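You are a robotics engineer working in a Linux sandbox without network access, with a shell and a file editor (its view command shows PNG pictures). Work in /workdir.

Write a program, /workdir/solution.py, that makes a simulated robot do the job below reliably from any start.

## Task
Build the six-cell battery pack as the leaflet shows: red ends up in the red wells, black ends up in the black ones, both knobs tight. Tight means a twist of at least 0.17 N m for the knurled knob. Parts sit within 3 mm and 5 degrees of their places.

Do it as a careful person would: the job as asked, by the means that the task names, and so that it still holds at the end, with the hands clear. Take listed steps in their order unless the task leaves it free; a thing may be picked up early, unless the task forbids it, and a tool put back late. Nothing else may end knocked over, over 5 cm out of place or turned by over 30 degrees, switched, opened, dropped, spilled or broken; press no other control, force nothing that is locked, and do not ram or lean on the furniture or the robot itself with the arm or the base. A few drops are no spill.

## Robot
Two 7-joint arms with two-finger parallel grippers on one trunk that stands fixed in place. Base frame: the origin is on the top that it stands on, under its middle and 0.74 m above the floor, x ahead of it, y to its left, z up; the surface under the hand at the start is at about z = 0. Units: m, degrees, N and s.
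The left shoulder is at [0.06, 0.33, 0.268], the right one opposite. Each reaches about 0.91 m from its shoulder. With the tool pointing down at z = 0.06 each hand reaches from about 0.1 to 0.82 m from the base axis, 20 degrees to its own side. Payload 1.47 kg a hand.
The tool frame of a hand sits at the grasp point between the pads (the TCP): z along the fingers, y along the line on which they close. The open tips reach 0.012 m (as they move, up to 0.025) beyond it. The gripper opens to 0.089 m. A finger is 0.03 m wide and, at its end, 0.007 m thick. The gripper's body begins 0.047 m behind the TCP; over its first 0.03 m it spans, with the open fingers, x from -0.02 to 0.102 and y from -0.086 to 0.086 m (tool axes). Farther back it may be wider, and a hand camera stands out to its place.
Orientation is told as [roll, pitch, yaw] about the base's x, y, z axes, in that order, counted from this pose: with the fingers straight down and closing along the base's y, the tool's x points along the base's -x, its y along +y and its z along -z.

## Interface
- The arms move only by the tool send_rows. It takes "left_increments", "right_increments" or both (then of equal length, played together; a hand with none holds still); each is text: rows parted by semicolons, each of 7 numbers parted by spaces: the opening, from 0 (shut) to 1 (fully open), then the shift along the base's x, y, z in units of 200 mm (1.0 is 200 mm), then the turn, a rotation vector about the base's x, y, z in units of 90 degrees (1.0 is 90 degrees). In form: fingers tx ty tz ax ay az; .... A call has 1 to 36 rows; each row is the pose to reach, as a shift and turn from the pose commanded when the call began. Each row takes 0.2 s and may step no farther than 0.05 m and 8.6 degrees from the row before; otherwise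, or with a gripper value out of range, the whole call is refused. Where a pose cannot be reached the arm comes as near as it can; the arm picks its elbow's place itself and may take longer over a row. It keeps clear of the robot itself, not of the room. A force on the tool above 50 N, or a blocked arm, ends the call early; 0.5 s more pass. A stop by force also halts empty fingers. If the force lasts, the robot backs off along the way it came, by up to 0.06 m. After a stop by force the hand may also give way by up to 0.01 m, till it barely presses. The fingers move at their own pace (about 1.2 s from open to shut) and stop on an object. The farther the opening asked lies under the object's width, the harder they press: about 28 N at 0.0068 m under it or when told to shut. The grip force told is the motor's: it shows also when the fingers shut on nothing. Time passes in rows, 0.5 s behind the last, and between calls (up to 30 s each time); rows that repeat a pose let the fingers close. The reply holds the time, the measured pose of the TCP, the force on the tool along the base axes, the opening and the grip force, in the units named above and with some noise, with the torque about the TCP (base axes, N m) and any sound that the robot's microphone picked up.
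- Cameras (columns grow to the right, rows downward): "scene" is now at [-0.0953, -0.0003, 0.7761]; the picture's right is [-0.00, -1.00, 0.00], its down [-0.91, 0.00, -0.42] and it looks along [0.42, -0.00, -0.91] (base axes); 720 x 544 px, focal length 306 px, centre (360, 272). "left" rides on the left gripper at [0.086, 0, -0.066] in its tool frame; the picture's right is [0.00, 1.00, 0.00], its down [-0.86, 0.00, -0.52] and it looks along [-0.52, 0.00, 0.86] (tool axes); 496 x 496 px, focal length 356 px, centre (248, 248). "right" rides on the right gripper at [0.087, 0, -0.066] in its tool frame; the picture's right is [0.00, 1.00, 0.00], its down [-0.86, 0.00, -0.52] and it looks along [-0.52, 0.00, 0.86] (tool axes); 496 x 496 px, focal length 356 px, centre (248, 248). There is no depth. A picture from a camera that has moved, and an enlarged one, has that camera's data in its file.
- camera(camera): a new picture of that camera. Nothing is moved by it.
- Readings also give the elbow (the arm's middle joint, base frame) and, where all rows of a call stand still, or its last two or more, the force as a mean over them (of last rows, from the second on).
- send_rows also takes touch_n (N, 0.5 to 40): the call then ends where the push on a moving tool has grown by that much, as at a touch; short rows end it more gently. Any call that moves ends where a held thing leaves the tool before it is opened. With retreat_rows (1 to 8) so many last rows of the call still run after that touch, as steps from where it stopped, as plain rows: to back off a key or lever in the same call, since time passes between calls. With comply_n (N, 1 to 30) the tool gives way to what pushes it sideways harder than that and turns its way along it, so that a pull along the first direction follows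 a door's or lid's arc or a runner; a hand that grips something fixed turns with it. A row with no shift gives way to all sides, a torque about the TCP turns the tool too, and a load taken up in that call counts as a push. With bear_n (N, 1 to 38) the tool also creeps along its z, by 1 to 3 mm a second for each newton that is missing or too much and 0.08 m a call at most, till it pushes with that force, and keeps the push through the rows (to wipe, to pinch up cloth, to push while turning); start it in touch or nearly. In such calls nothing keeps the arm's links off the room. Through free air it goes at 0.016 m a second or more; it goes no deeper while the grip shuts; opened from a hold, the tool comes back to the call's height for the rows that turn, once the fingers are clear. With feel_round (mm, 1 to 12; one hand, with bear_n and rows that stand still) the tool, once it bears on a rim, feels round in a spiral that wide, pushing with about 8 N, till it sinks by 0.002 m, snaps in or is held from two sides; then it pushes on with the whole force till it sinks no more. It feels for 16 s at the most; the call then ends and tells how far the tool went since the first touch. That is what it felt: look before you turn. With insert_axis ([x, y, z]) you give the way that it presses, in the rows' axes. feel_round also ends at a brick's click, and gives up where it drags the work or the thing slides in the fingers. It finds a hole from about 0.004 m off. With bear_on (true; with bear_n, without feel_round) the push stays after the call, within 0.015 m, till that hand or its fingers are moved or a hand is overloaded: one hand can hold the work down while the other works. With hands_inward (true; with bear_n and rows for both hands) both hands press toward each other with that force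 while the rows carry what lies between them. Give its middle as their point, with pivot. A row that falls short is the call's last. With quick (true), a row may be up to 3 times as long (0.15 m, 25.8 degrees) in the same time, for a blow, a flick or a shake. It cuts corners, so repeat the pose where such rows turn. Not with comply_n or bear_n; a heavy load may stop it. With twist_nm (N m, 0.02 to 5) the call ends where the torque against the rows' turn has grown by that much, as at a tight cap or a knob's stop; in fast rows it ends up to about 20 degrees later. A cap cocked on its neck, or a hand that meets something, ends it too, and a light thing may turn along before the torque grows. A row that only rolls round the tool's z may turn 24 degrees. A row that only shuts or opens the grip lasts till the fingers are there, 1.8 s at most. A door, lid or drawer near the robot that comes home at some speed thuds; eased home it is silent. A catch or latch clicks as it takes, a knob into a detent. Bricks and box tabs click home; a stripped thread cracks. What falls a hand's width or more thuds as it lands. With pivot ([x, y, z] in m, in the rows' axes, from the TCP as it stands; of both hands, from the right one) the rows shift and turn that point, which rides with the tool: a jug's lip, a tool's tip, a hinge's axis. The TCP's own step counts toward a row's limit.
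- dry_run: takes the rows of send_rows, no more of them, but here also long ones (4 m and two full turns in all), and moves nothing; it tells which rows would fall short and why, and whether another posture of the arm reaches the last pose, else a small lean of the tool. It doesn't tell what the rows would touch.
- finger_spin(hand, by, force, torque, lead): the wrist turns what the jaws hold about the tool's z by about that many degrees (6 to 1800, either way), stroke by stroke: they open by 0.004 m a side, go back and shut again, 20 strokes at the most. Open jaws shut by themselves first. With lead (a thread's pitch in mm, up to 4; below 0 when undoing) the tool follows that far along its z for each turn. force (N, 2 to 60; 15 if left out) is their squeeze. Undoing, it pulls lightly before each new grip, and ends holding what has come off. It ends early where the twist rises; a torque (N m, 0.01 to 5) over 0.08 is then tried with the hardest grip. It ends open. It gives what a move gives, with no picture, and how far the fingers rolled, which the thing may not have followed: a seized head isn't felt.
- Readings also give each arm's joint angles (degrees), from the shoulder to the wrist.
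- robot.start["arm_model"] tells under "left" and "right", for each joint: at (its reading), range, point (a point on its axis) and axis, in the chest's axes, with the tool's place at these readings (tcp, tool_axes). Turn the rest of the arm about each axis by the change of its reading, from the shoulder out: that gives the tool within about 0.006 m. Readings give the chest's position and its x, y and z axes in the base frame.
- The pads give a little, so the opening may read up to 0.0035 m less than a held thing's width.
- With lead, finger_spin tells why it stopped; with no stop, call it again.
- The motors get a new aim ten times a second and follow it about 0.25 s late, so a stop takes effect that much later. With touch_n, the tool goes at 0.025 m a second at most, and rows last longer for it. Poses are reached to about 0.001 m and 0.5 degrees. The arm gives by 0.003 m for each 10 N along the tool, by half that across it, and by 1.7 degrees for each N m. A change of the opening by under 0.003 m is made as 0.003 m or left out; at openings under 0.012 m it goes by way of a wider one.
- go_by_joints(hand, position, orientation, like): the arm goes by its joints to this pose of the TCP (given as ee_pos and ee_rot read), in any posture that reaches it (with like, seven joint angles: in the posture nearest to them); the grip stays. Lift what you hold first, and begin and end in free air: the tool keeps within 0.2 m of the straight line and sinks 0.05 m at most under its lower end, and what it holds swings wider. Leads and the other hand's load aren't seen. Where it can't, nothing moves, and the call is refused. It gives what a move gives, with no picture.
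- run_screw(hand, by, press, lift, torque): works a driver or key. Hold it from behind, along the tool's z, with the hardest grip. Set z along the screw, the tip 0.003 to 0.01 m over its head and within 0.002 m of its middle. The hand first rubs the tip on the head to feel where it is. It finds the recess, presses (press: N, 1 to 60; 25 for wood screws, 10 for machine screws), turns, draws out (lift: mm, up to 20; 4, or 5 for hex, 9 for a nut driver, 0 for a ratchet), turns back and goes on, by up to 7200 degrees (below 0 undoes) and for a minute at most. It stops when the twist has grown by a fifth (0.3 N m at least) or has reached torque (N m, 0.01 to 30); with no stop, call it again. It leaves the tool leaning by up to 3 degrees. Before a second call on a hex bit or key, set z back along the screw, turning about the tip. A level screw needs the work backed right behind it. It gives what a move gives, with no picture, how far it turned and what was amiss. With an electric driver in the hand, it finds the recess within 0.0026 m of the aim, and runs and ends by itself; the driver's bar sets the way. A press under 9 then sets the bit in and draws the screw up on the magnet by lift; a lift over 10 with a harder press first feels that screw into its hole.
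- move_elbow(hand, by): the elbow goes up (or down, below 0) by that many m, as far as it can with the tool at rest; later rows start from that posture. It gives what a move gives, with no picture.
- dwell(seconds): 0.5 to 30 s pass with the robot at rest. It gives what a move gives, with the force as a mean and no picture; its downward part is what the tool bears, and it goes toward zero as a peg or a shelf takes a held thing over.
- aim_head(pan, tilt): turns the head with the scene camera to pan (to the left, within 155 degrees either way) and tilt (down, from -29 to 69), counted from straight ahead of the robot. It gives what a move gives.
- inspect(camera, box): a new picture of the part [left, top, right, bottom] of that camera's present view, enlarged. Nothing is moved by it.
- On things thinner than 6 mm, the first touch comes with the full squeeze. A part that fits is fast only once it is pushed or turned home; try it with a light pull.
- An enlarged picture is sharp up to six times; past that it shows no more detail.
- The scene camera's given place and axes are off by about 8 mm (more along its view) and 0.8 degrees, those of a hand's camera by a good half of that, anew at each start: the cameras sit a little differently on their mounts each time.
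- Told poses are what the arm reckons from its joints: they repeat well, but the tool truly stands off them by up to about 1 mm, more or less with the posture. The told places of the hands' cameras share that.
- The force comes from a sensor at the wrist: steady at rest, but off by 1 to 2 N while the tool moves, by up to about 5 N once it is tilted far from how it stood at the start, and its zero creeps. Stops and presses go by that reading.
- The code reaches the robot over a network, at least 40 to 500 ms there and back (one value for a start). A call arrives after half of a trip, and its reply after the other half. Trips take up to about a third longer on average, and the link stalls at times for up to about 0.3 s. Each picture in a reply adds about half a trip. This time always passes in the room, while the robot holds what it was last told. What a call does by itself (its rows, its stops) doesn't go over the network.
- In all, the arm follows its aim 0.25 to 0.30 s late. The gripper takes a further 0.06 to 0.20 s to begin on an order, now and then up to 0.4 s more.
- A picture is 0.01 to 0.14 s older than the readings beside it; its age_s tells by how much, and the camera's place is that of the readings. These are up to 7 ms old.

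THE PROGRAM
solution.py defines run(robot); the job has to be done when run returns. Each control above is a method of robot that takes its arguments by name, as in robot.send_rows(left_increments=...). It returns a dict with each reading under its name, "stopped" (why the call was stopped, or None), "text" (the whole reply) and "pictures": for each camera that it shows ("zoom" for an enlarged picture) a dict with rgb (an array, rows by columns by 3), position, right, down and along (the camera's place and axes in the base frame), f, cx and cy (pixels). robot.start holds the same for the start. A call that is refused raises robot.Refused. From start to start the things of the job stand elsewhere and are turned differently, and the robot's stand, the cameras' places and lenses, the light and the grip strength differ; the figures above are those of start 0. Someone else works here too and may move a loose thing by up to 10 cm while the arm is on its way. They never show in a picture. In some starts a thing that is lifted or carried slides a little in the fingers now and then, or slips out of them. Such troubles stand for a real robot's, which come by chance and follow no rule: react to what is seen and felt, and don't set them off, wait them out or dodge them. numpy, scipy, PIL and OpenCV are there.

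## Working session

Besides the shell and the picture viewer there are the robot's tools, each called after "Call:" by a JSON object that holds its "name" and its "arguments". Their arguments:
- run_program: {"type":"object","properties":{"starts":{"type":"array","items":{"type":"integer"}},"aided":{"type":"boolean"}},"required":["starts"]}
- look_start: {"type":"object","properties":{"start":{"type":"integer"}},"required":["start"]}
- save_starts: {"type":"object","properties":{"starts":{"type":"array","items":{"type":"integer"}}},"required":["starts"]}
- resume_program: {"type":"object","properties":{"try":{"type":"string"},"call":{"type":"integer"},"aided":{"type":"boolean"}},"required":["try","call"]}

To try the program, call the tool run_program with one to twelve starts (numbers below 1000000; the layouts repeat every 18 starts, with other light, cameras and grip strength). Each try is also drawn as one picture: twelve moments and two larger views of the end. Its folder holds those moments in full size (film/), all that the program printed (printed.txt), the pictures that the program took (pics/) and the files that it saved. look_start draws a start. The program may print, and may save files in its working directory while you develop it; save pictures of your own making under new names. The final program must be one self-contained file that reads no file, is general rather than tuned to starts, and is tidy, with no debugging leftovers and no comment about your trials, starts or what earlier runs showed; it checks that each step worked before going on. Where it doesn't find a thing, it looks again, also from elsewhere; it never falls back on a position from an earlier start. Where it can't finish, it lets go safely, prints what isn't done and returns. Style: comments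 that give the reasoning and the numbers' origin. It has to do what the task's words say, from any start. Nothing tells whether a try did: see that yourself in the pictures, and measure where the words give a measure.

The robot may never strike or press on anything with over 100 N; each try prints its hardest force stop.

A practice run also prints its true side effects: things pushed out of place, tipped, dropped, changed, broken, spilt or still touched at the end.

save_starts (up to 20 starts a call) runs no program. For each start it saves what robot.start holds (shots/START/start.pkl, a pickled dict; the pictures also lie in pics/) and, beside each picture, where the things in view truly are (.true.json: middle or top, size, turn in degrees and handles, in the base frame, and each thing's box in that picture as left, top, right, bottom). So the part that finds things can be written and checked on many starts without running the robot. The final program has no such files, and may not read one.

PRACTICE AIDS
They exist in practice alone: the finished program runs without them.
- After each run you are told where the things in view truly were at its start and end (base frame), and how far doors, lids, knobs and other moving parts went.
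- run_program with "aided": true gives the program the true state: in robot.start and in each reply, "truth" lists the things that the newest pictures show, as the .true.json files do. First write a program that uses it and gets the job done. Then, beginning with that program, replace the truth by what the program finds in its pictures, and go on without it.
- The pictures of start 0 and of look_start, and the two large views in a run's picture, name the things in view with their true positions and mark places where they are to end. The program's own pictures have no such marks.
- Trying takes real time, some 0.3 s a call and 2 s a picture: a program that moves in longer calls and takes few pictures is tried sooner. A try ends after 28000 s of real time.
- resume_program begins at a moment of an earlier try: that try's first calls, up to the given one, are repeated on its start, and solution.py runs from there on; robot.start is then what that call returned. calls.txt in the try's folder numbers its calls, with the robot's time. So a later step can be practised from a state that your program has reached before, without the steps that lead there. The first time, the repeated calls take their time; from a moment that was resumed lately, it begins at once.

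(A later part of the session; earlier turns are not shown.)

```bash
cd /workdir; cat src/55_world.py src/20_chain.py
```

```text
# ---------------------------------------------------------------- what stands where

class Part:
    def __init__(self, kind, T, score=1.0):
        self.kind, self.pose, self.score = kind, T, score

    @property
    def middle(self):
        return self.pose[:3, 3]

    @property
    def tilt(self):
        return angle(self.pose[:3, 2], Z)

    def solid(self):
        return Solid(self.pose, self.kind.half, self.kind.round)


class Solid:
    """A box, or a cylinder about its z axis, to keep clear of."""

    def __init__(self, T, half, round_=False):
        self.back, self.half, self.round = inv(T), np.asarray(half, float), round_

    def distance(self, points):
        q = np.abs(apply(self.back, points))
        if self.round:
            q = np.stack([np.hypot(q[..., 0], q[..., 1]), q[..., 2]], -1) - self.half[1:]
        else:
            q = q - self.half
        return np.linalg.norm(np.maximum(q, 0), axis=-1) + np.minimum(q.max(-1), 0)


def solid(T, low, high, round_=False):
    """The solid between two corners, given in mm in the axes of T."""
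    low, high = np.array(low) * MM, np.array(high) * MM
    return Solid(T @ pose(None, (low + high) / 2), np.abs(high - low) / 2, round_)


def pillar(T, at, radius, low, high):
    return solid(T, (at[0] - radius, at[1] - radius, low), (at[0] + radius, at[1] + radius, high), True)


def feet(shoulders, margin):
    """The arms' feet and their shoulders' housings, with a margin in mm."""
    return [pillar(np.eye(4), at / MM, radius + margin, low, high)
            for at in shoulders for radius, low, high in ((63, 0, 205), (98, 205, 335))]


def skin(low, high, step):
    """Points on the faces of a box, in mm."""
    axes = [np.linspace(a, b, int(np.ceil(abs(b - a) / step)) + 1) for a, b in zip(low, high)]
    p = np.stack(np.meshgrid(*axes, indexing="ij"), -1).reshape(-1, 3)
    return p[((p == low) | (p == high)).any(1)]


def gripper_boxes(opening):
    """The gripper as boxes (mm, tool axes), each with the spacing of its test points."""
    tip, gap = tip_reach(opening) / MM, opening / 2 / MM
    boxes = [((-20, -54, -100), (20, 54, -47), 16), ((-30, -54, -150), (30, 54, -100), 20),
             ((-40, -40, -230), (40, 40, -150), 30), ((-44, -18, -92), (-22, 18, -60), 16),
             ((70, -13, -76), (102, 13, -47), 14), ((25, -5, -100), (75, 5, -68), 16)]
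    for s in (-1, 1):
        boxes += [((-12.5, s * gap, tip - 3), (12.5, s * (gap + 7), tip), 3.6),
                  ((-15.8, s * gap, tip - 17), (15.8, s * (gap + 7), tip - 2.5), 4),
                  ((-15.8, s * gap, tip - 40), (15.8, s * (gap + 7), tip - 21), 8),
                  ((-7.6, s * (gap + 7), tip - 40), (7.6, s * (gap + 14), tip - 7), 8),
                  ((-14, s * (gap + 2), tip - 55), (14, s * (gap + 24), tip - 40), 14),
                  ((-12, s * (gap + 14), tip - 85), (12, s * (gap + 42), tip - 55), 16)]
    return boxes


class Cloud:
    """Test points on a body, and how much room each wants: more where they lie far apart."""

    def __init__(self, points, wants=0.0):
        self.points, self.wants = points, np.broadcast_to(wants, len(points))
        clump = np.unique(np.floor(points / 0.04), axis=0, return_inverse=True)[1].ravel()
        self.clumps = [(points[clump == k], self.wants[clump == k]) for k in range(clump.max() + 1)]
        self.middles = np.array([p.mean(0) for p, _ in self.clumps])
        self.radii = np.array([(np.linalg.norm(p - p.mean(0), axis=1) + w).max() for p, w in self.clumps])

    def room(self, poses, solids, enough=12 * MM):
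        """For each pose, the least room between the body and the solids, up to `enough`."""
        poses = np.asarray(poses).reshape(-1, 4, 4)
        room = np.full(len(poses), enough)
        turns, places = np.swapaxes(poses[:, :3, :3], 1, 2), poses[:, None, :3, 3]
        # Clumps of points are tested as balls first; only those near a solid are tested point by point.
        balls = self.middles @ turns + places
        for thing in solids:
            near = thing.distance(balls) - self.radii < room[:, None]
            for k in np.flatnonzero(near.any(0)):
                who, (points, wants) = np.flatnonzero(near[:, k] & (room > 0)), self.clumps[k]
                if len(who):
                    room[who] = np.minimum(room[who], (thing.distance(points @ turns[who] + places[who]) - wants).min(1))
        return room


@functools.lru_cache(maxsize=64)
def gripper(*openings):
    """The space that the gripper takes at any of these openings."""
    boxes = {box for opening in openings for box in gripper_boxes(opening)}
    sets = [(skin(low, high, step), 0.3 * step if step > 8 else 0) for low, high, step in sorted(boxes)]
    return Cloud(np.vstack([p for p, _ in sets]) * MM, np.concatenate([np.full(len(p), r) for p, r in sets]) * MM)


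@functools.lru_cache(maxsize=None)
def bulk(kind):
    """The space that a part takes."""
    points = skin(-kind.half / MM, kind.half / MM, 6) * MM
    if kind.round:
        across = np.linalg.norm(points[:, :2], axis=1, keepdims=True)
        points[:, :2] *= np.minimum(1, kind.half[0] / np.maximum(across, 1e-9))
    return Cloud(points)


class World:
    """The kit's board and carrier, the loose parts, and those that are built in."""

    def __init__(self, board, shoulders):
        self.board = board    # the kit's axes, as they lie on the board
        self.carrier = board  # the carrier has a little play between its stops
        self.shoulders = shoulders
        self.feet = feet(shoulders, 17)  # the robot itself keeps its hands up to 17 mm off them
        self.mast = solid(np.eye(4), (-105, -55, 0), (70, 55, 700))  # it carries the head
        self.leaflets = 158 * MM  # at the nearest, they stand 8 mm behind the board
        self.loose, self.built = [], []
        self.missing = {kind: [] for kind in KINDS}  # places where a part fell, or was not found at a close look

    def without(self, part, daring=False):
        """The world as it is without the part; if daring, also without the margins that are mostly not needed."""
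        world = copy.copy(self)
        world.loose, world.built = ([p for p in parts if p is not part] for parts in (self.loose, self.built))
        if daring:  # the leaflets mostly stand 25 mm farther back than they may, and have gaps between them
            world.leaflets, world.feet = self.leaflets + 25 * MM, feet(self.shoulders, 2)
        return world

    def solids(self):
        """What a hand has to keep clear of: the table first, then the board, then the rest."""
        B, C = self.board, self.carrier
        out = [solid(np.eye(4), (-2000, -2000, -500), (2000, 2000, 0)),
               solid(B, (-310, -90, -60), (310, 150, -26)), solid(B, (-310, 142, -60), (310, 150, -4)),
               solid(C, (-56, -27, -60), (56, 27, 0)), solid(C, (-69, -8, -60), (-56, 8, -12)),
               solid(C, (-61, -32, -60), (61, 32, -18)),
               # Leaflets stand in a row behind the boards, 0.265 m high and leaning back by 28 degrees.
               solid(B @ pose(turn(X, -27), (0, self.leaflets, -DECK)), (-900, 0, -100), (900, 300, 305)),
               self.mast, *self.feet]
        out += [pillar(B, at, 14.3, -60, -14) for at in RINGS] + [pillar(B, at, 4, -60, -20) for at in PINS]
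        for at in np.array(POSTS) / MM:
            out += [pillar(C, at, 4.5, 0, 37), pillar(C, at, 3, 0, 76)]
        return out + [part.solid() for part in self.loose + self.built]

    def blockers(self, but, near):
        """What may hide a part at that place from a camera."""
        out = [(piece, self.board, 0.5 * MM) for piece in RING_SHAPE]
        out += [(piece, self.board, -1.5 * MM) for piece in BOARD_SHAPE]
        if but is not CARRIER:
            out += [(piece, self.carrier, 0) for piece in CARRIER]
        out += [(piece, part.pose, 0) for part in self.loose + self.built if part is not but
                for piece in part.kind.shape]
        return [(piece, at, grow) for piece, at, grow in out if piece.planes is not None
                and np.linalg.norm((apply(at, piece.middle) - near)[:2]) < piece.radius + 0.11]

    def all(self, kind):
        return [part for part in self.loose + self.built if part.kind is kind]

    def floor(self, point):
        """The height of the board or the table under a point."""
        x, y, _ = apply(inv(self.board), point)
        return BOARD if abs(x) < 0.31 and -0.09 < y < 0.15 else 0.0

    def within(self, point, span):
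        """Whether the point lies between the robot and the leaflets, within `span` to either side."""
        x, y, _ = apply(inv(self.board), point)
        return abs(x) < span and y < 0.175 and point[0] > (0.085 if abs(point[1]) < 0.055 else 0.02)

    def is_new(self, part, span):
        """Whether the part lies within that span, and not where another of its kind is known to be."""
        return self.within(part.middle, span) and all(other.solid().distance(part.middle) > 3 * MM
                                                      for other in self.all(part.kind))

    def over_pack(self, point, margin=0.0):
        x, y, _ = apply(inv(self.carrier), point)
        return bool(abs(x) < 0.06 + margin and abs(y) < 0.032 + margin)

    def on_stud(self, part):
        """Whether the part is a knob that sits upright on one of the studs, or just touches its tip."""
        x, y, z = apply(inv(self.carrier), part.middle)
        return (part.kind is KNOB and part.tilt < 8 and np.linalg.norm(np.subtract(POSTS, (x, y)), axis=1).min() < 3 * MM
                and STUD - 2 * MM < z < STUD + KNOB.half[2] + MM)

    @property
    def top(self):
        """The height of the pack so far."""
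        return max([DECK] + [part.middle[2] + part.kind.half[2] for part in self.built])
# ---------------------------------------------------------------- arm kinematics

class Chain:
    """One arm's joints, from robot.start["arm_model"]; used to judge poses before they are tried."""

    def __init__(self, model, chest):
        self.at = np.array(model["at"], float)
        self.range = np.array(model["range"], float)
        self.points = apply(chest, model["point"])
        self.axes = unit(np.array(model["axis"]) @ chest[:3, :3].T)
        axes = Rotation.from_matrix(np.array(model["tool_axes"]).T).as_matrix()
        self.tool = chest @ pose(axes, model["tcp"])
        self.shoulder = self.points[0]
        self.sense = np.sign(self.axes[0, 2])  # the left arm counts its roll joints the other way

    def forward(self, q):
        """For n sets of joint angles: the tool's axes and place, and each joint's point and axis."""
        n = len(q)
        R, t = np.tile(np.eye(3), (n, 1, 1)), np.zeros((n, 3))
        points, axes = np.zeros((n, 7, 3)), np.zeros((n, 7, 3))
        for j, (p, w) in enumerate(zip(self.points, self.axes)):
            points[:, j], axes[:, j] = R @ p + t, R @ w
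            K = np.cross(np.eye(3), w)
            a = np.radians(q[:, j] - self.at[j])[:, None, None]
            R = R @ (np.eye(3) + np.sin(a) * K + (1 - np.cos(a)) * K @ K)
            t = points[:, j] - R @ p
        return R @ self.tool[:3, :3], R @ self.tool[:3, 3] + t, points, axes

    def solve(self, poses):
        """Elbow-up joint angles (joint 3 at zero) for the poses, and the room left to the first six joints' limits."""
        poses = np.asarray(poses).reshape(-1, 4, 4)
        goal_R, goal_p = poses[:, :3, :3], poses[:, :3, 3]
        out = goal_p - 0.25 * goal_R[:, :, 2] - self.shoulder
        q = np.tile([0.0, -10, 0, 125, 0, 65, 0], (len(poses), 1))
        q[:, 0] = self.sense * np.degrees(np.arctan2(out[:, 1], out[:, 0]))
        R, _, _, axes = self.forward(q)
        twist = Rotation.from_matrix(np.swapaxes(R, 1, 2) @ goal_R).as_quat()
        sign = np.sign(np.einsum("ni,ni->n", axes[:, 6], R[:, :, 2]))
        q[:, 6] = wrap(sign * 2 * np.degrees(np.arctan2(twist[:, 2], twist[:, 3])))
        free = [0, 1, 3, 4, 5, 6]
        for _ in range(24):
            R, p, points, axes = self.forward(q)
            spin = Rotation.from_matrix(goal_R @ np.swapaxes(R, 1, 2)).as_rotvec()
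            error = np.hstack([goal_p - p, 0.3 * spin])
            if np.abs(error).max() < 2e-4:
                break
            J = np.concatenate([np.cross(axes, p[:, None] - points), 0.3 * axes], 2)[:, free]
            step = np.linalg.solve(J @ np.swapaxes(J, 1, 2) + 2e-4 * np.eye(6), J @ error[:, :, None])[:, :, 0]
            q[:, free] += np.degrees(step / np.maximum(1, np.abs(step).max(1, keepdims=True) / 0.4))
        q[:, 6] = wrap(q[:, 6])
        room = np.minimum(q - self.range[:, 0], self.range[:, 1] - q)[:, :6].min(1)
        room[np.abs(error).max(1) > 2 * MM] = -180
        return q, room

    def wind(self, last_joint):
        """How far the wrist can still turn the tool clockwise about its z."""
        return self.range[6, 1] - np.sign(self.axes[6] @ self.tool[:3, 2]) * last_joint

    def forearm(self, q):
        """Points along the middle of the forearm and the wrist, for n sets of joint angles."""
        R, p, points, _ = self.forward(q)
        elbow, wrist, flange = points[:, 3], points[:, 5], p - 0.25 * R[:, :, 2]
        return np.stack([(elbow + wrist) / 2, (elbow + 3 * wrist) / 4, wrist, (wrist + flange) / 2, flange], 1)
```

```bash
cd /workdir; grep -n "STAGE\|TROUBLE" runs/025_start72/log.txt | head -12 | cut -c1-220; cat dev/plan.py; cat dev/pre.py
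```

```text
106: 146.7 STAGE cell l c20.5 w21 gap6 at[-0.  0. 36.] lean+60/+0 yaw-1 -> (311 120 t0) lean-30/+0 yaw-36
191: 282.9 STAGE cell l c16.3 w21 gap3 at[ 8. -0. 22.] lean-19/-14 yaw-177 -> (331 -199 t0) lean+70/+0 yaw-105
215: 320.3 TROUBLE the left arm was stopped: stopped in row 2 (left hand): the arm was blocked (hand on something outside); the commanded pose is now the measured one
232: 347.8 TROUBLE go_by_joints was refused: it found no way there; nothing moved
239: 353.0 TROUBLE go_by_joints was refused: it found no way there; nothing moved
244: 356.4 TROUBLE go_by_joints was refused: it found no way there; nothing moved
249: 359.8 TROUBLE go_by_joints was refused: it found no way there; nothing moved
254: 363.2 TROUBLE go_by_joints was refused: it found no way there; nothing moved
259: 366.6 TROUBLE go_by_joints was refused: it found no way there; nothing moved
264: 370.0 TROUBLE go_by_joints was refused: it found no way there; nothing moved
269: 373.4 TROUBLE go_by_joints was refused: it found no way there; nothing moved
274: 376.8 TROUBLE go_by_joints was refused: it found no way there; nothing moved
from util import *
class R:
    Refused=Exception
def setup(r):
    V=[loadview(r,n) for n in viewlist(r)]; w=V[-1].world; w.loose=[]
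    W={cam:white_of([v for v in V if v.cam==cam][-1 if cam=='scene' else 1],w.carrier) for cam in('scene','left','right')}
    for v in V: v.white=W[v.cam]
    for v in [v for v in V if v.cam=='scene'][-2:]: spot(v,w,0.44)
    L=[l.split() for l in open(f'runs/{r}/log.txt') if 'LOOK' in l]
    for a,b in zip(L,L[1:]):
        if a[3:]!=b[3:]: continue
        c=np.array(a[4:7],float); kind=KIND[a[3]]; vs=[[v for v in V if v.n==int(x[2])][0] for x in(a,b)]
        old=min(w.all(kind),key=lambda p:np.linalg.norm(p.middle-c)); old=old if np.linalg.norm(old.middle-c)<0.02 else None
        p=identify(kind,[Sighting(v,w,old) for v in vs],c,0.02,w,old)
        if old: w.loose.remove(old)
        w.loose.append(p); p.exact=True
    rb=R(); rb.start=pickle.load(open('shots/%d/start.pkl'%(int(r.split('start')[1])%18),'rb'))
    return w,[Hand(rb,s,dict(rb.start)) for s in('left','right')]
def desc(g,p):
    T=p.pose@g.tool; Q=g.target@g.tool
    ln=lambda T:'%+d/%+d'%(np.degrees(np.arcsin(T[2,0])),np.degrees(np.arcsin(T[2,1])))
    return '%s c%.1f w%d gap%d lean%s yaw%d -> (%d %d t%d) lean%s yaw%d'%(g.hand.side[0],g.cost,g.width/MM,(g.opening-g.width)/2/MM+.5,ln(T),heading(T[:3,0]),*g.target[:2,3]/MM,angle(g.target[:3,2],Z),ln(Q),heading(Q[:3,0]))
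if __name__=='__main__':
  S={CELL:Seat('c',CELL,WELLS[0],13,22),GRID:Seat('g',GRID,(0,0),44,39),BRIDGE:Seat('b',BRIDGE,(0,0),55.5,2),COVER:Seat('v',COVER,(0,0),67,14),KNOB:Seat('k',KNOB,POSTS[0],78.5,4)}
  for r in sys.argv[1:]:
    w,hands=setup(r); print(r)
    for kind in (CELL,GRID,BRIDGE,COVER,KNOB):
        for p in w.all(kind):
            if not hasattr(p,'exact'): continue
            seat=Seat('c',CELL,WELLS[1],14,21,True) if kind is CELL and p.tilt>170 else S[kind]
            t=time.process_time(); g=straight_in(p,seat,hands,w); tag='direct'
            if not g: g=list(itertools.islice(by_way_of_board(p,seat,hands,w),1)); tag='STAGE'
            if tag=='STAGE' or 5<p.tilt<170 or len(sys.argv)<3: print('  ',kind.name,DEV.P(p.pose),tag,desc(g[0],p) if g else 'NONE','%.1fs'%(time.process_time()-t))
        w.loose=[p for p in w.loose if p.kind is not kind]
def state(r,n=None,t=None):
    ns=viewlist(r)
    if t is not None: n=[k for k in ns if loadview(r,k).__dict__ and pickle.load(open(f'/workdir/runs/{r}/v/{k}.pkl','rb'))['t']>=t][0]
    v=loadview(r,[k for k in ns if k>=n][0]); rb=R(); rb.start=pickle.load(open('/workdir/shots/%d/start.pkl'%(int(r.split('start')[1])%18),'rb'))
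    return v.world,[Hand(rb,s,dict(rb.start)) for s in('left','right')]
import pickle as _pickle, sys as _sys, time as _time, os as _os
_print=print
class _Dev:
    def __init__(s): s.n=0; s.f=None; s.truth=None; s.t=0; s.job=None; s.t0=_time.time()
    def open(s):
        if s.f is None: s.f=open('log.txt','w',buffering=1); _os.makedirs('v',exist_ok=True); np.set_printoptions(precision=1,suppress=True,linewidth=200)
    def log(s,*a):
        s.open(); _print('%6.1f'%s.t,*a,file=s.f)
    def call(s,hand,control,arguments,reply):
        s.n+=1
        if reply.get('truth'): s.truth=reply['truth']
        if hand.side+'_ee_pos' in reply:
            s.t=reply['time']; h=hand.side
            opts={k:v for k,v in arguments.items() if 'increments' not in k}
            rows=arguments.get(h+'_increments','').count(';')+1
            s.log('    .%d %s %s x%d'%(s.n,h[0],control,rows),opts or '',s.P(hand.pose),'op %.1f g %.0f F'%(hand.opening*1e3,hand.read('grasp_force')),hand.force,'M',np.array(hand.read('moment'))*100,'q',np.round(hand.read('joint angles')).astype(int),'e%.2f'%hand.read('elbow')[2],(reply['stopped'] or '').replace('the force on the tool changed by as much as was asked','TOUCH').split('; the commanded')[0],*[f'{k}: {v}' for k,v in reply.items() if not k.startswith(('left_','right_','left joints','right joints','chest','head','time','text','stopped','pictures','truth'))])
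        elif control=='dry_run' and 'every row' not in reply['text']: s.log('    .%d dry'%s.n,reply['text'][:300])
    def trouble(s,t):
        s.log("TROUBLE",t); s.nt=getattr(s,"nt",0)+1+4*isinstance(t,NotFound)
        if s.nt>getattr(s,"most",14): raise SystemExit
    def end(s,job): pass
    def guess(s,*a): pass
    def hole(s,r): s.log('hole %.2f'%r)
    def P(s,T):
        return '(%.1f %.1f %.1f|y%.1f t%.1f)'%(*T[:3,3]*1e3,heading(T[:3,0]),angle(T[:3,2],Z))
    def D(s,A,B):
        return 'd%s r%s'%(np.round((A[:3,3]-B[:3,3])*1e3,1),np.round(np.degrees(rotvec(A[:3,:3]@B[:3,:3].T)),1))
    def held(s,load,still,score,slid,better): s.log('held',s.D(still,load.pose),'%.2f'%score,'| loose',s.D(slid,load.pose),'%.2f'%better)
    def G(s,g,p):
        T=p.pose@g.tool; Q=g.target@g.tool
        ln=lambda T:'%+d/%+d'%(np.degrees(np.arcsin(T[2,0])),np.degrees(np.arcsin(T[2,1])))
        return '%s %s c%.1f w%d gap%d at%s lean%s yaw%d -> (%d %d t%d) lean%s yaw%d'%(p.kind.name,g.hand.side[0],g.cost,g.width/MM,(g.opening-g.width)/2/MM+.5,np.round(inv(g.tool)[:3,3]*1e3),ln(T),heading(T[:3,0]),*g.target[:2,3]/MM,angle(g.target[:3,2],Z),ln(Q),heading(Q[:3,0]))
    def view(s,cam,view):
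        s.open(); view.n=s.n
        import copy
        j=s.job; w=getattr(j,'world',None)
        d=dict(cam=cam,png=cv2.imencode('.png',view.rgb.astype(np.uint8))[1],told=view.told,pose=view.pose,tool=view.tool,f=view.f,centre=view.centre,truth=s.truth,t=s.t,white=view.white,
               load=None if cam=='scene' else [h.load and (h.load.kind.name,h.load.pose) for h in j.hands if h.side==cam][0],
               opening=None if cam=='scene' else j.readings[cam+'_opening'],
               world=w and dict(board=w.board,carrier=w.carrier,loose=[(p.kind.name,p.pose) for p in w.loose],built=[(p.kind.name,p.pose) for p in w.built]))
        _pickle.dump(d,open('v/%d.pkl'%s.n,'wb')); s.log('    .%d view %s'%(s.n,cam))
DEV=_Dev()

print=lambda *a,**k: DEV.log('PRINT',*a) if not str(a[0]).startswith('Trying') else None
_run=run
def run(robot):
    try: _run(robot)
    except SystemExit: DEV.log('ABORT')
    except Exception:
        import traceback; DEV.log('CRASH',traceback.format_exc())
    DEV.log('END cpu %.0f real %.0f'%(_time.process_time(),_time.time()-DEV.t0))
```

```bash
cd /workdir; sed -n 170,236p runs/025_start72/log.txt | cut -c1-260
```

```text
 244.6 confirm d[ 0.2 -0.1  2.1] r[ 0.6  0.6 -0.1] 0.71
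 244.6 DONE the cell in well 4 (0.1 12.7 15.1|y119.9 t0.9)
 245.8     .145 l move_elbow x1 {'hand': 'left', 'by': 0.3} (283.5 20.7 122.2|y-58.0 t179.1) op 25.9 g 0 F [ 0.1 -0.2 -0.2] M [4. 2. 0.] q [ -3 -13  57 144  14  45 -15] e0.56  left hand out of reach, approached as far as the arm can: row 1
 247.3     .146 l move_elbow x1 {'hand': 'left', 'by': 0.3} (283.3 20.8 122.1|y-58.0 t179.1) op 25.9 g 0 F [ 0.3 -0.1 -0.3] M [1. 3. 0.] q [ 41  -7  13 144   1  43  -4] e0.57  left hand out of reach, approached as far as the arm can: row 1
 250.3     .147 l send_rows x12  (334.3 273.4 205.3|y-19.9 t179.4) op 88.7 g 0 F [ 0.6 -0.1  0.2] M [2. 8. 1.] q [ 20 -38  -8 154  -6  64  -3] e0.53 
 253.2     .148 l send_rows x12  (280.1 612.3 275.7|y28.1 t179.6) op 88.7 g 0 F [ 0.5 -0.5 -0.5] M [8. 7. 0.] q [ -6 -31 -38 132 -19  74  -6] e0.54 
 254.8     .149 l send_rows x5  (280.1 729.5 299.9|y45.1 t179.6) op 88.7 g 0 F [ 0.3 -0.4 -0.2] M [ 5.  4. -1.] q [ -6  -7 -52 110  -6  75 -11] e0.56 
 256.6     .150 l go_by_joints x1 {'hand': 'left', 'position': [0.27986799520528016, 0.729923973599041, 0.3], 'orientation': [0.0, 0.0, -135.0], 'like': [-61.172185355811486, -4.423944052590449, 0.0, 110.04762807688552, 0.0026977991805579556, 74.37032191185368
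 259.6     .151 l send_rows x12  (306.5 463.7 230.6|y-36.9 t179.9) op 88.7 g 0 F [ 0.3  0.  -0.3] M [-1.  3. -1.] q [-34 -39   4 150   3  69 -68] e0.53 
 262.6     .152 l send_rows x12  (263.9 137.9 185.6|y-89.9 t179.8) op 88.7 g 0 F [ 0.4 -0.4  0. ] M [5. 6. 0.] q [  7 -43  33 155  24  65 -68] e0.51 
 264.4     .153 l send_rows x6  (159.4 103.2 159.5|y-120.0 t179.9) op 88.7 g 0 F [ 0.5 -0.1  0.2] M [1. 7. 0.] q [ 28 -53  37 163  32  67 -81] e0.48 
 264.4     .154 view left
 267.5     .155 l send_rows x12  (190.2 82.2 159.6|y-39.9 t179.9) op 88.7 g 0 F [ 0.3  0.  -0.2] M [0. 4. 0.] q [  6 -55  52 156  43  71 -14] e0.46 
 269.5     .156 l send_rows x7  (203.0 77.6 159.7|y-0.2 t179.9) op 88.7 g 0 F [0.  0.  0.1] M [-1. -1.  0.] q [ -3 -59  57 154  48  75  20] e0.44 
 269.5     .157 view left
 269.5 examined cell (144.2 77.3 10.9|y-92.6 t90.2) 0.92 was (144.2 77.5 10.6|y-92.7 t90.3)
 274.1     .158 l move_elbow x1 {'hand': 'left', 'by': 0.3} (203.3 77.8 159.2|y-0.2 t179.9) op 88.7 g 0 F [0.1 0.  0. ] M [-1.  1.  0.] q [ 37 -34  24 157  16  56  47] e0.54  left hand out of reach, approached as far as the arm can: row 1
 277.1     .159 l send_rows x12  (334.9 378.4 221.2|y19.2 t180.0) op 88.7 g 0 F [ 0.7 -0.5 -0.1] M [7. 9. 0.] q [  5 -40 -13 152  -9  68  18] e0.53 
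 280.0     .160 l send_rows x12  (277.5 701.2 294.3|y43.6 t179.9) op 88.7 g 0 F [-0.1  0.1 -0.4] M [-2. -2. -1.] q [ -6 -15 -48 116 -11  74  -7] e0.56 
 281.0     .161 l send_rows x2  (279.4 729.9 300.4|y45.0 t179.8) op 88.7 g 0 F [ 0.3  0.1 -0.1] M [-2.  4.  0.] q [ -6  -8 -53 110  -6  75 -11] e0.56 
 282.9     .162 l go_by_joints x1 {'hand': 'left', 'position': [0.27986799520528016, 0.729923973599041, 0.3], 'orientation': [0.0, 0.0, -135.0], 'like': [-61.172185355811486, -4.423944052590449, 0.0, 110.04762807688552, 0.0026977991805579556, 74.37032191185368
 282.9 STAGE cell l c16.3 w21 gap3 at[ 8. -0. 22.] lean-19/-14 yaw-177 -> (331 -199 t0) lean+70/+0 yaw-105
 286.0     .165 l send_rows x12  (262.6 524.0 236.9|y-38.1 t171.1) op 27.2 g 0 F [0.2 0.  0.4] M [ 0.  3. -1.] q [-40 -40  -9 150   3  69 -86] e0.53 
 288.9     .166 l send_rows x12  (323.7 239.9 180.4|y-111.7 t163.4) op 27.2 g 0 F [0.  0.1 0.3] M [-1.  2. -2.] q [   4  -53   12  170   22   49 -111] e0.49 
 293.6     .167 l send_rows x12  (145.3 89.8 125.7|y-177.9 t155.4) op 27.2 g 0 F [ 0.5 -0.1  0.8] M [ 5. 10. -3.] q [121 -74 -47 178 -72  72 -54] e0.38 
 297.0     .168 l send_rows x4 {'touch_n': 5} (145.3 89.8 59.8|y-177.4 t155.2) op 27.2 g 0 F [0.4 0.4 0.3] M [-4.  6. -4.] q [124 -59 -66 180 -95  60 -42] e0.44 
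 297.0     .169 view left
 297.0 confirm d[ 0.1 -0.9  0.1] r[-0.   0.3  0.2] 0.79
 299.6     .170 l send_rows x10 {'touch_n': 3.5} (145.2 82.3 34.3|y-177.5 t155.2) op 27.2 g 0 F [0.3 0.4 0.7] M [-3.  7. -3.] q [ 133  -52  -76  177 -104   57  -33] e0.46 
 301.2     .171 l send_rows x3  (145.2 82.3 34.2|y-177.5 t155.2) op 21.2 g 28 F [0.1 0.4 0.7] M [-3.  7. -3.] q [ 133  -52  -76  177 -104   57  -33] e0.46 
 302.8     .172 l send_rows x5  (145.6 89.5 59.5|y-177.5 t155.2) op 21.2 g 28 F [ 0.3  0.1 -0.2] M [ 1.  6. -2.] q [124 -58 -66 180 -94  60 -42] e0.44 
 302.8     .173 view left
 302.8 held d[-0.1  0.  -0.1] r[-0.   0.1 -0.1] 0.86 | loose d[-0.1  0.  -0.2] r[-0.   0.2 -0.1] 0.90
 304.4     .174 l move_elbow x1 {'hand': 'left', 'by': 0.3} (145.0 89.7 59.8|y-177.6 t155.2) op 21.2 g 28 F [ 0.3  0.6 -0.1] M [-6.  5. -4.] q [ 87 -32 -24 181 -77  23 -45] e0.54  left hand out of reach, approached as far as the arm can: row 1
 308.1     .175 l send_rows x12  (246.8 -51.8 128.7|y-148.8 t136.8) op 21.2 g 28 F [-0.4  1.3  0.2] M [-3. -5.  5.] q [ 133  -58  -95  153 -101   18  -20] e0.42 
 309.8     .176 l move_elbow x1 {'hand': 'left', 'by': 0.3} (247.0 -51.5 129.1|y-148.8 t136.9) op 21.2 g 28 F [0.1 0.6 0.1] M [ 3.  0. -1.] q [ 143  -30 -101  142 -132   -7   26] e0.52  left hand out of reach, approached as far as the arm can: row 1
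 311.9     .177 l send_rows x8  (336.9 -176.3 127.6|y-104.9 t110.2) op 21.2 g 28 F [-0.5  1.2  0. ] M [ 8. -5. 12.] q [ 172  -67 -126  105 -124  -26   41] e0.35 
 313.0     .178 l move_elbow x1 {'hand': 'left', 'by': 0.3} (336.7 -176.5 127.6|y-105.1 t110.3) op 21.2 g 28 F [-0.4  1.4  0.4] M [ 9. -5. 12.] q [ 175  -64 -131  107 -114  -30   32] e0.37  left hand out of reach, approached as far as the arm can: row 1
 316.4     .179 l send_rows x4 {'touch_n': 5} (338.2 -176.8 64.2|y-105.5 t110.3) op 21.2 g 28 F [-0.7  1.1  0.1] M [ 6. -5. 13.] q [ 176  -74 -133  103 -115  -28   25] e0.31  the left wrist leant on something, up to 19 N: 
 316.4     .180 view left
 316.4 held d[0.1 0.  0. ] r[ 0.1 -0.   0.1] 0.83 | loose d[-0.1  0.   0.2] r[ 0.  -0.1  0.1] 0.82
 317.5     .181 l send_rows x2  (340.1 -176.8 64.0|y-106.4 t110.1) op 21.2 g 28 F [-0.7  0.9 -0.2] M [ 4. -5. 12.] q [ 176  -74 -133  103 -115  -28   24] e0.31  the left wrist leant on something, up to 28 N: 
 318.4     .182 l send_rows x2  (343.1 -177.8 64.3|y-106.3 t110.0) op 21.2 g 28 F [-0.7  1.2  0.4] M [ 9. -7. 13.] q [ 175  -75 -132  103 -114  -27   24] e0.31  the left wrist leant on something, up to 32 N:  hardest press of base, trunk or arm so far: 32 N
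 319.4     .183 l send_rows x2  (334.3 -178.0 63.2|y-106.1 t109.8) op 21.2 g 28 F [0.  1.1 0.7] M [11. -6.  7.] q [ 174  -76 -131  105 -114  -25   22] e0.31  the left wrist leant on something, up to 39 N:  hardest press of base, trunk or arm so far: 33 N
 320.3     .184 l send_rows x22 {'touch_n': 2.5} (333.4 -177.5 64.2|y-106.1 t109.5) op 21.2 g 28 F [-0.6  0.9  0.3] M [11. -6. 11.] q [ 174  -76 -131  105 -114  -26   22] e0.31 stopped in row 2 (left hand): the arm was blocked (hand on something outside) the l
 320.3 TROUBLE the left arm was stopped: stopped in row 2 (left hand): the arm was blocked (hand on something outside); the commanded pose is now the measured one
 321.2     .185 l move_elbow x1 {'hand': 'left', 'by': 0.3} (332.9 -177.4 64.0|y-106.0 t109.5) op 21.2 g 28 F [-0.5  1.1  0.1] M [ 7. -5. 11.] q [ 175  -74 -132  106 -111  -27   20] e0.31  left hand out of reach, approached as far as the arm can: row 1 hardest
 323.6     .186 l send_rows x9  (332.6 -177.6 220.3|y-106.1 t109.6) op 21.2 g 28 F [-1.1  1.1  0.5] M [12. -9. 18.] q [ 174  -50 -127  108 -114  -34   46] e0.43  hardest press of base, trunk or arm so far: 56 N stops so far: 1
 324.6     .187 l move_elbow x1 {'hand': 'left', 'by': 0.3} (332.6 -177.6 220.1|y-106.2 t109.6) op 21.2 g 28 F [-0.8  0.9  0.1] M [ 7. -6. 14.] q [ 175  -48 -129  108 -112  -35   44] e0.44  left hand out of reach, approached as far as the arm can: row 1 hardes
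 327.5     .188 l send_rows x12  (333.6 -177.1 220.7|y167.3 t109.8) op 21.2 g 28 F [-0.7  0.9 -0.2] M [ 3. -5. 13.] q [ 168  -60 -113  102 -143  -26  -13] e0.40  hardest press of base, trunk or arm so far: 56 N stops so far: 1
 328.8     .189 l move_elbow x1 {'hand': 'left', 'by': 0.3} (334.3 -177.1 220.1|y167.5 t109.8) op 21.2 g 28 F [-1.2  1.   0. ] M [ 5. -8. 20.] q [ 174  -49 -128  107 -115  -34  -35] e0.43  left hand out of reach, approached as far as the arm can: row 1 hardest
 331.7     .190 l send_rows x12  (334.2 -177.2 220.7|y110.3 t109.8) op 21.2 g 28 F [-0.5  1.1 -0.5] M [-1. -2.  9.] q [ 167  -60 -112  102 -146  -25  -94] e0.40  hardest press of base, trunk or arm so far: 56 N stops so far: 1
 333.0     .191 l move_elbow x1 {'hand': 'left', 'by': 0.3} (334.1 -177.4 220.1|y110.6 t109.8) op 21.2 g 28 F [-1.  1.  0.] M [ 6. -7. 16.] q [ 174  -49 -128  108 -114  -34 -120] e0.44  left hand out of reach, approached as far as the arm can: row 1 hardest pr
 336.0     .192 l send_rows x12  (335.9 -177.6 220.7|y-7.2 t109.7) op 21.2 g 28 F [-1.   1.2  0.1] M [ 6. -6. 17.] q [ 167  -62 -110  102 -152  -24 -172] e0.39  hardest press of base, trunk or arm so far: 56 N stops so far: 1
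 337.0     .193 l move_elbow x1 {'hand': 'left', 'by': 0.3} (335.8 -177.5 220.4|y-7.2 t109.8) op 21.2 g 28 F [-0.8  1.1  0.1] M [ 6. -6. 14.] q [ 167  -62 -110  102 -152  -24 -172] e0.39  left hand out of reach, approached as far as the arm can: row 1 hardest 
 338.6     .194 l send_rows x12  (335.9 -177.3 222.7|y-16.7 t110.2) op 21.2 g 28 F [-0.1  1.2  0.6] M [11. -4.  4.] q [ 166  -66 -102   99 -174  -24 -176] e0.38  left hand out of reach, approached as far as the arm can: row 5 (row 5: joint 5, 7 at its end (1 i
 339.5     .195 l move_elbow x1 {'hand': 'left', 'by': 0.3} (335.7 -177.6 222.2|y-16.9 t110.3) op 21.2 g 28 F [-0.8  1.3  0. ] M [ 4. -5. 16.] q [ 166  -66 -102   99 -174  -24 -176] e0.38  left hand out of reach, approached as far as the arm can: row 1 hardest
 342.5     .196 l send_rows x12  (313.1 178.9 252.8|y0.3 t137.7) op 21.2 g 28 F [0.2 0.1 0.5] M [10.  0. -2.] q [  96  -35  -79  126 -171  -59 -161] e0.51  hardest press of base, trunk or arm so far: 56 N stops so far: 1
 343.6     .197 l move_elbow x1 {'hand': 'left', 'by': 0.3} (313.5 178.7 252.9|y0.3 t137.6) op 21.2 g 28 F [-0.2  0.6 -0.5] M [-4. -2.  4.] q [  93  -24  -83  127 -159  -61 -175] e0.54  left hand out of reach, approached as far as the arm can: row 1 hardest pr
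 345.7     .198 l send_rows x12  (332.8 389.8 271.4|y17.6 t153.5) op 21.2 g 28 F [-0.1  0.4 -0.5] M [-4. -1.  1.] q [  82  -18  -98  112 -175  -79 -176] e0.54  left hand out of reach, approached as far as the arm can: row 8 (row 8: joint 5, 7 at its end (1 is 
 346.6     .199 l move_elbow x1 {'hand': 'left', 'by': 0.3} (332.9 389.4 271.3|y17.5 t153.5) op 21.2 g 28 F [ 0.   0.4 -0.7] M [-5.  0.  1.] q [  82  -18  -98  112 -175  -79 -176] e0.54  left hand out of reach, approached as far as the arm can: row 1 hardest p
 347.8     .200 l send_rows x3  (333.0 389.2 300.7|y17.5 t153.5) op 21.2 g 27 F [-0.2 -0.1 -0.3] M [ 4. -2.  0.] q [  80  -17  -95  108 -174  -83 -175] e0.55  hardest press of base, trunk or arm so far: 56 N stops so far: 1
 347.8 TROUBLE go_by_joints was refused: it found no way there; nothing moved
 348.8     .201 l move_elbow x1 {'hand': 'left', 'by': 0.3} (333.0 389.3 300.6|y17.5 t153.5) op 21.2 g 28 F [-0.1 -0.1 -0.4] M [ 3. -2.  0.] q [  80  -17  -96  108 -174  -83 -175] e0.55  left hand out of reach, approached as far as the arm can: row 1 hardest p
 349.5     .202 l send_rows x12  (336.2 375.1 298.7|y13.7 t155.3) op 21.2 g 28 F [ 0.2  0.2 -0.2] M [-2.  3. -1.] q [  79  -17  -90  109 -175  -82 -175] e0.55  left hand out of reach, approached as far as the arm can: row 1 (row 1: joint 5, 7 at its end (1 is 
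 350.4     .203 l move_elbow x1 {'hand': 'left', 'by': 0.3} (336.0 375.2 298.7|y13.7 t155.3) op 21.2 g 28 F [-0.2  0.2 -0.4] M [-2. -3.  2.] q [  78  -17  -90  109 -175  -82 -175] e0.55  left hand out of reach, approached as far as the arm can: row 1 hardest p
 351.2     .204 l send_rows x12  (335.8 377.6 299.5|y13.7 t155.3) op 21.2 g 28 F [-0.1  0.1 -0.6] M [-1. -1.  1.] q [  78  -18  -91  109 -176  -82 -175] e0.55  left hand out of reach, approached as far as the arm can: row 1 (row 1: joint 5, 7 at its end (1 is 
```

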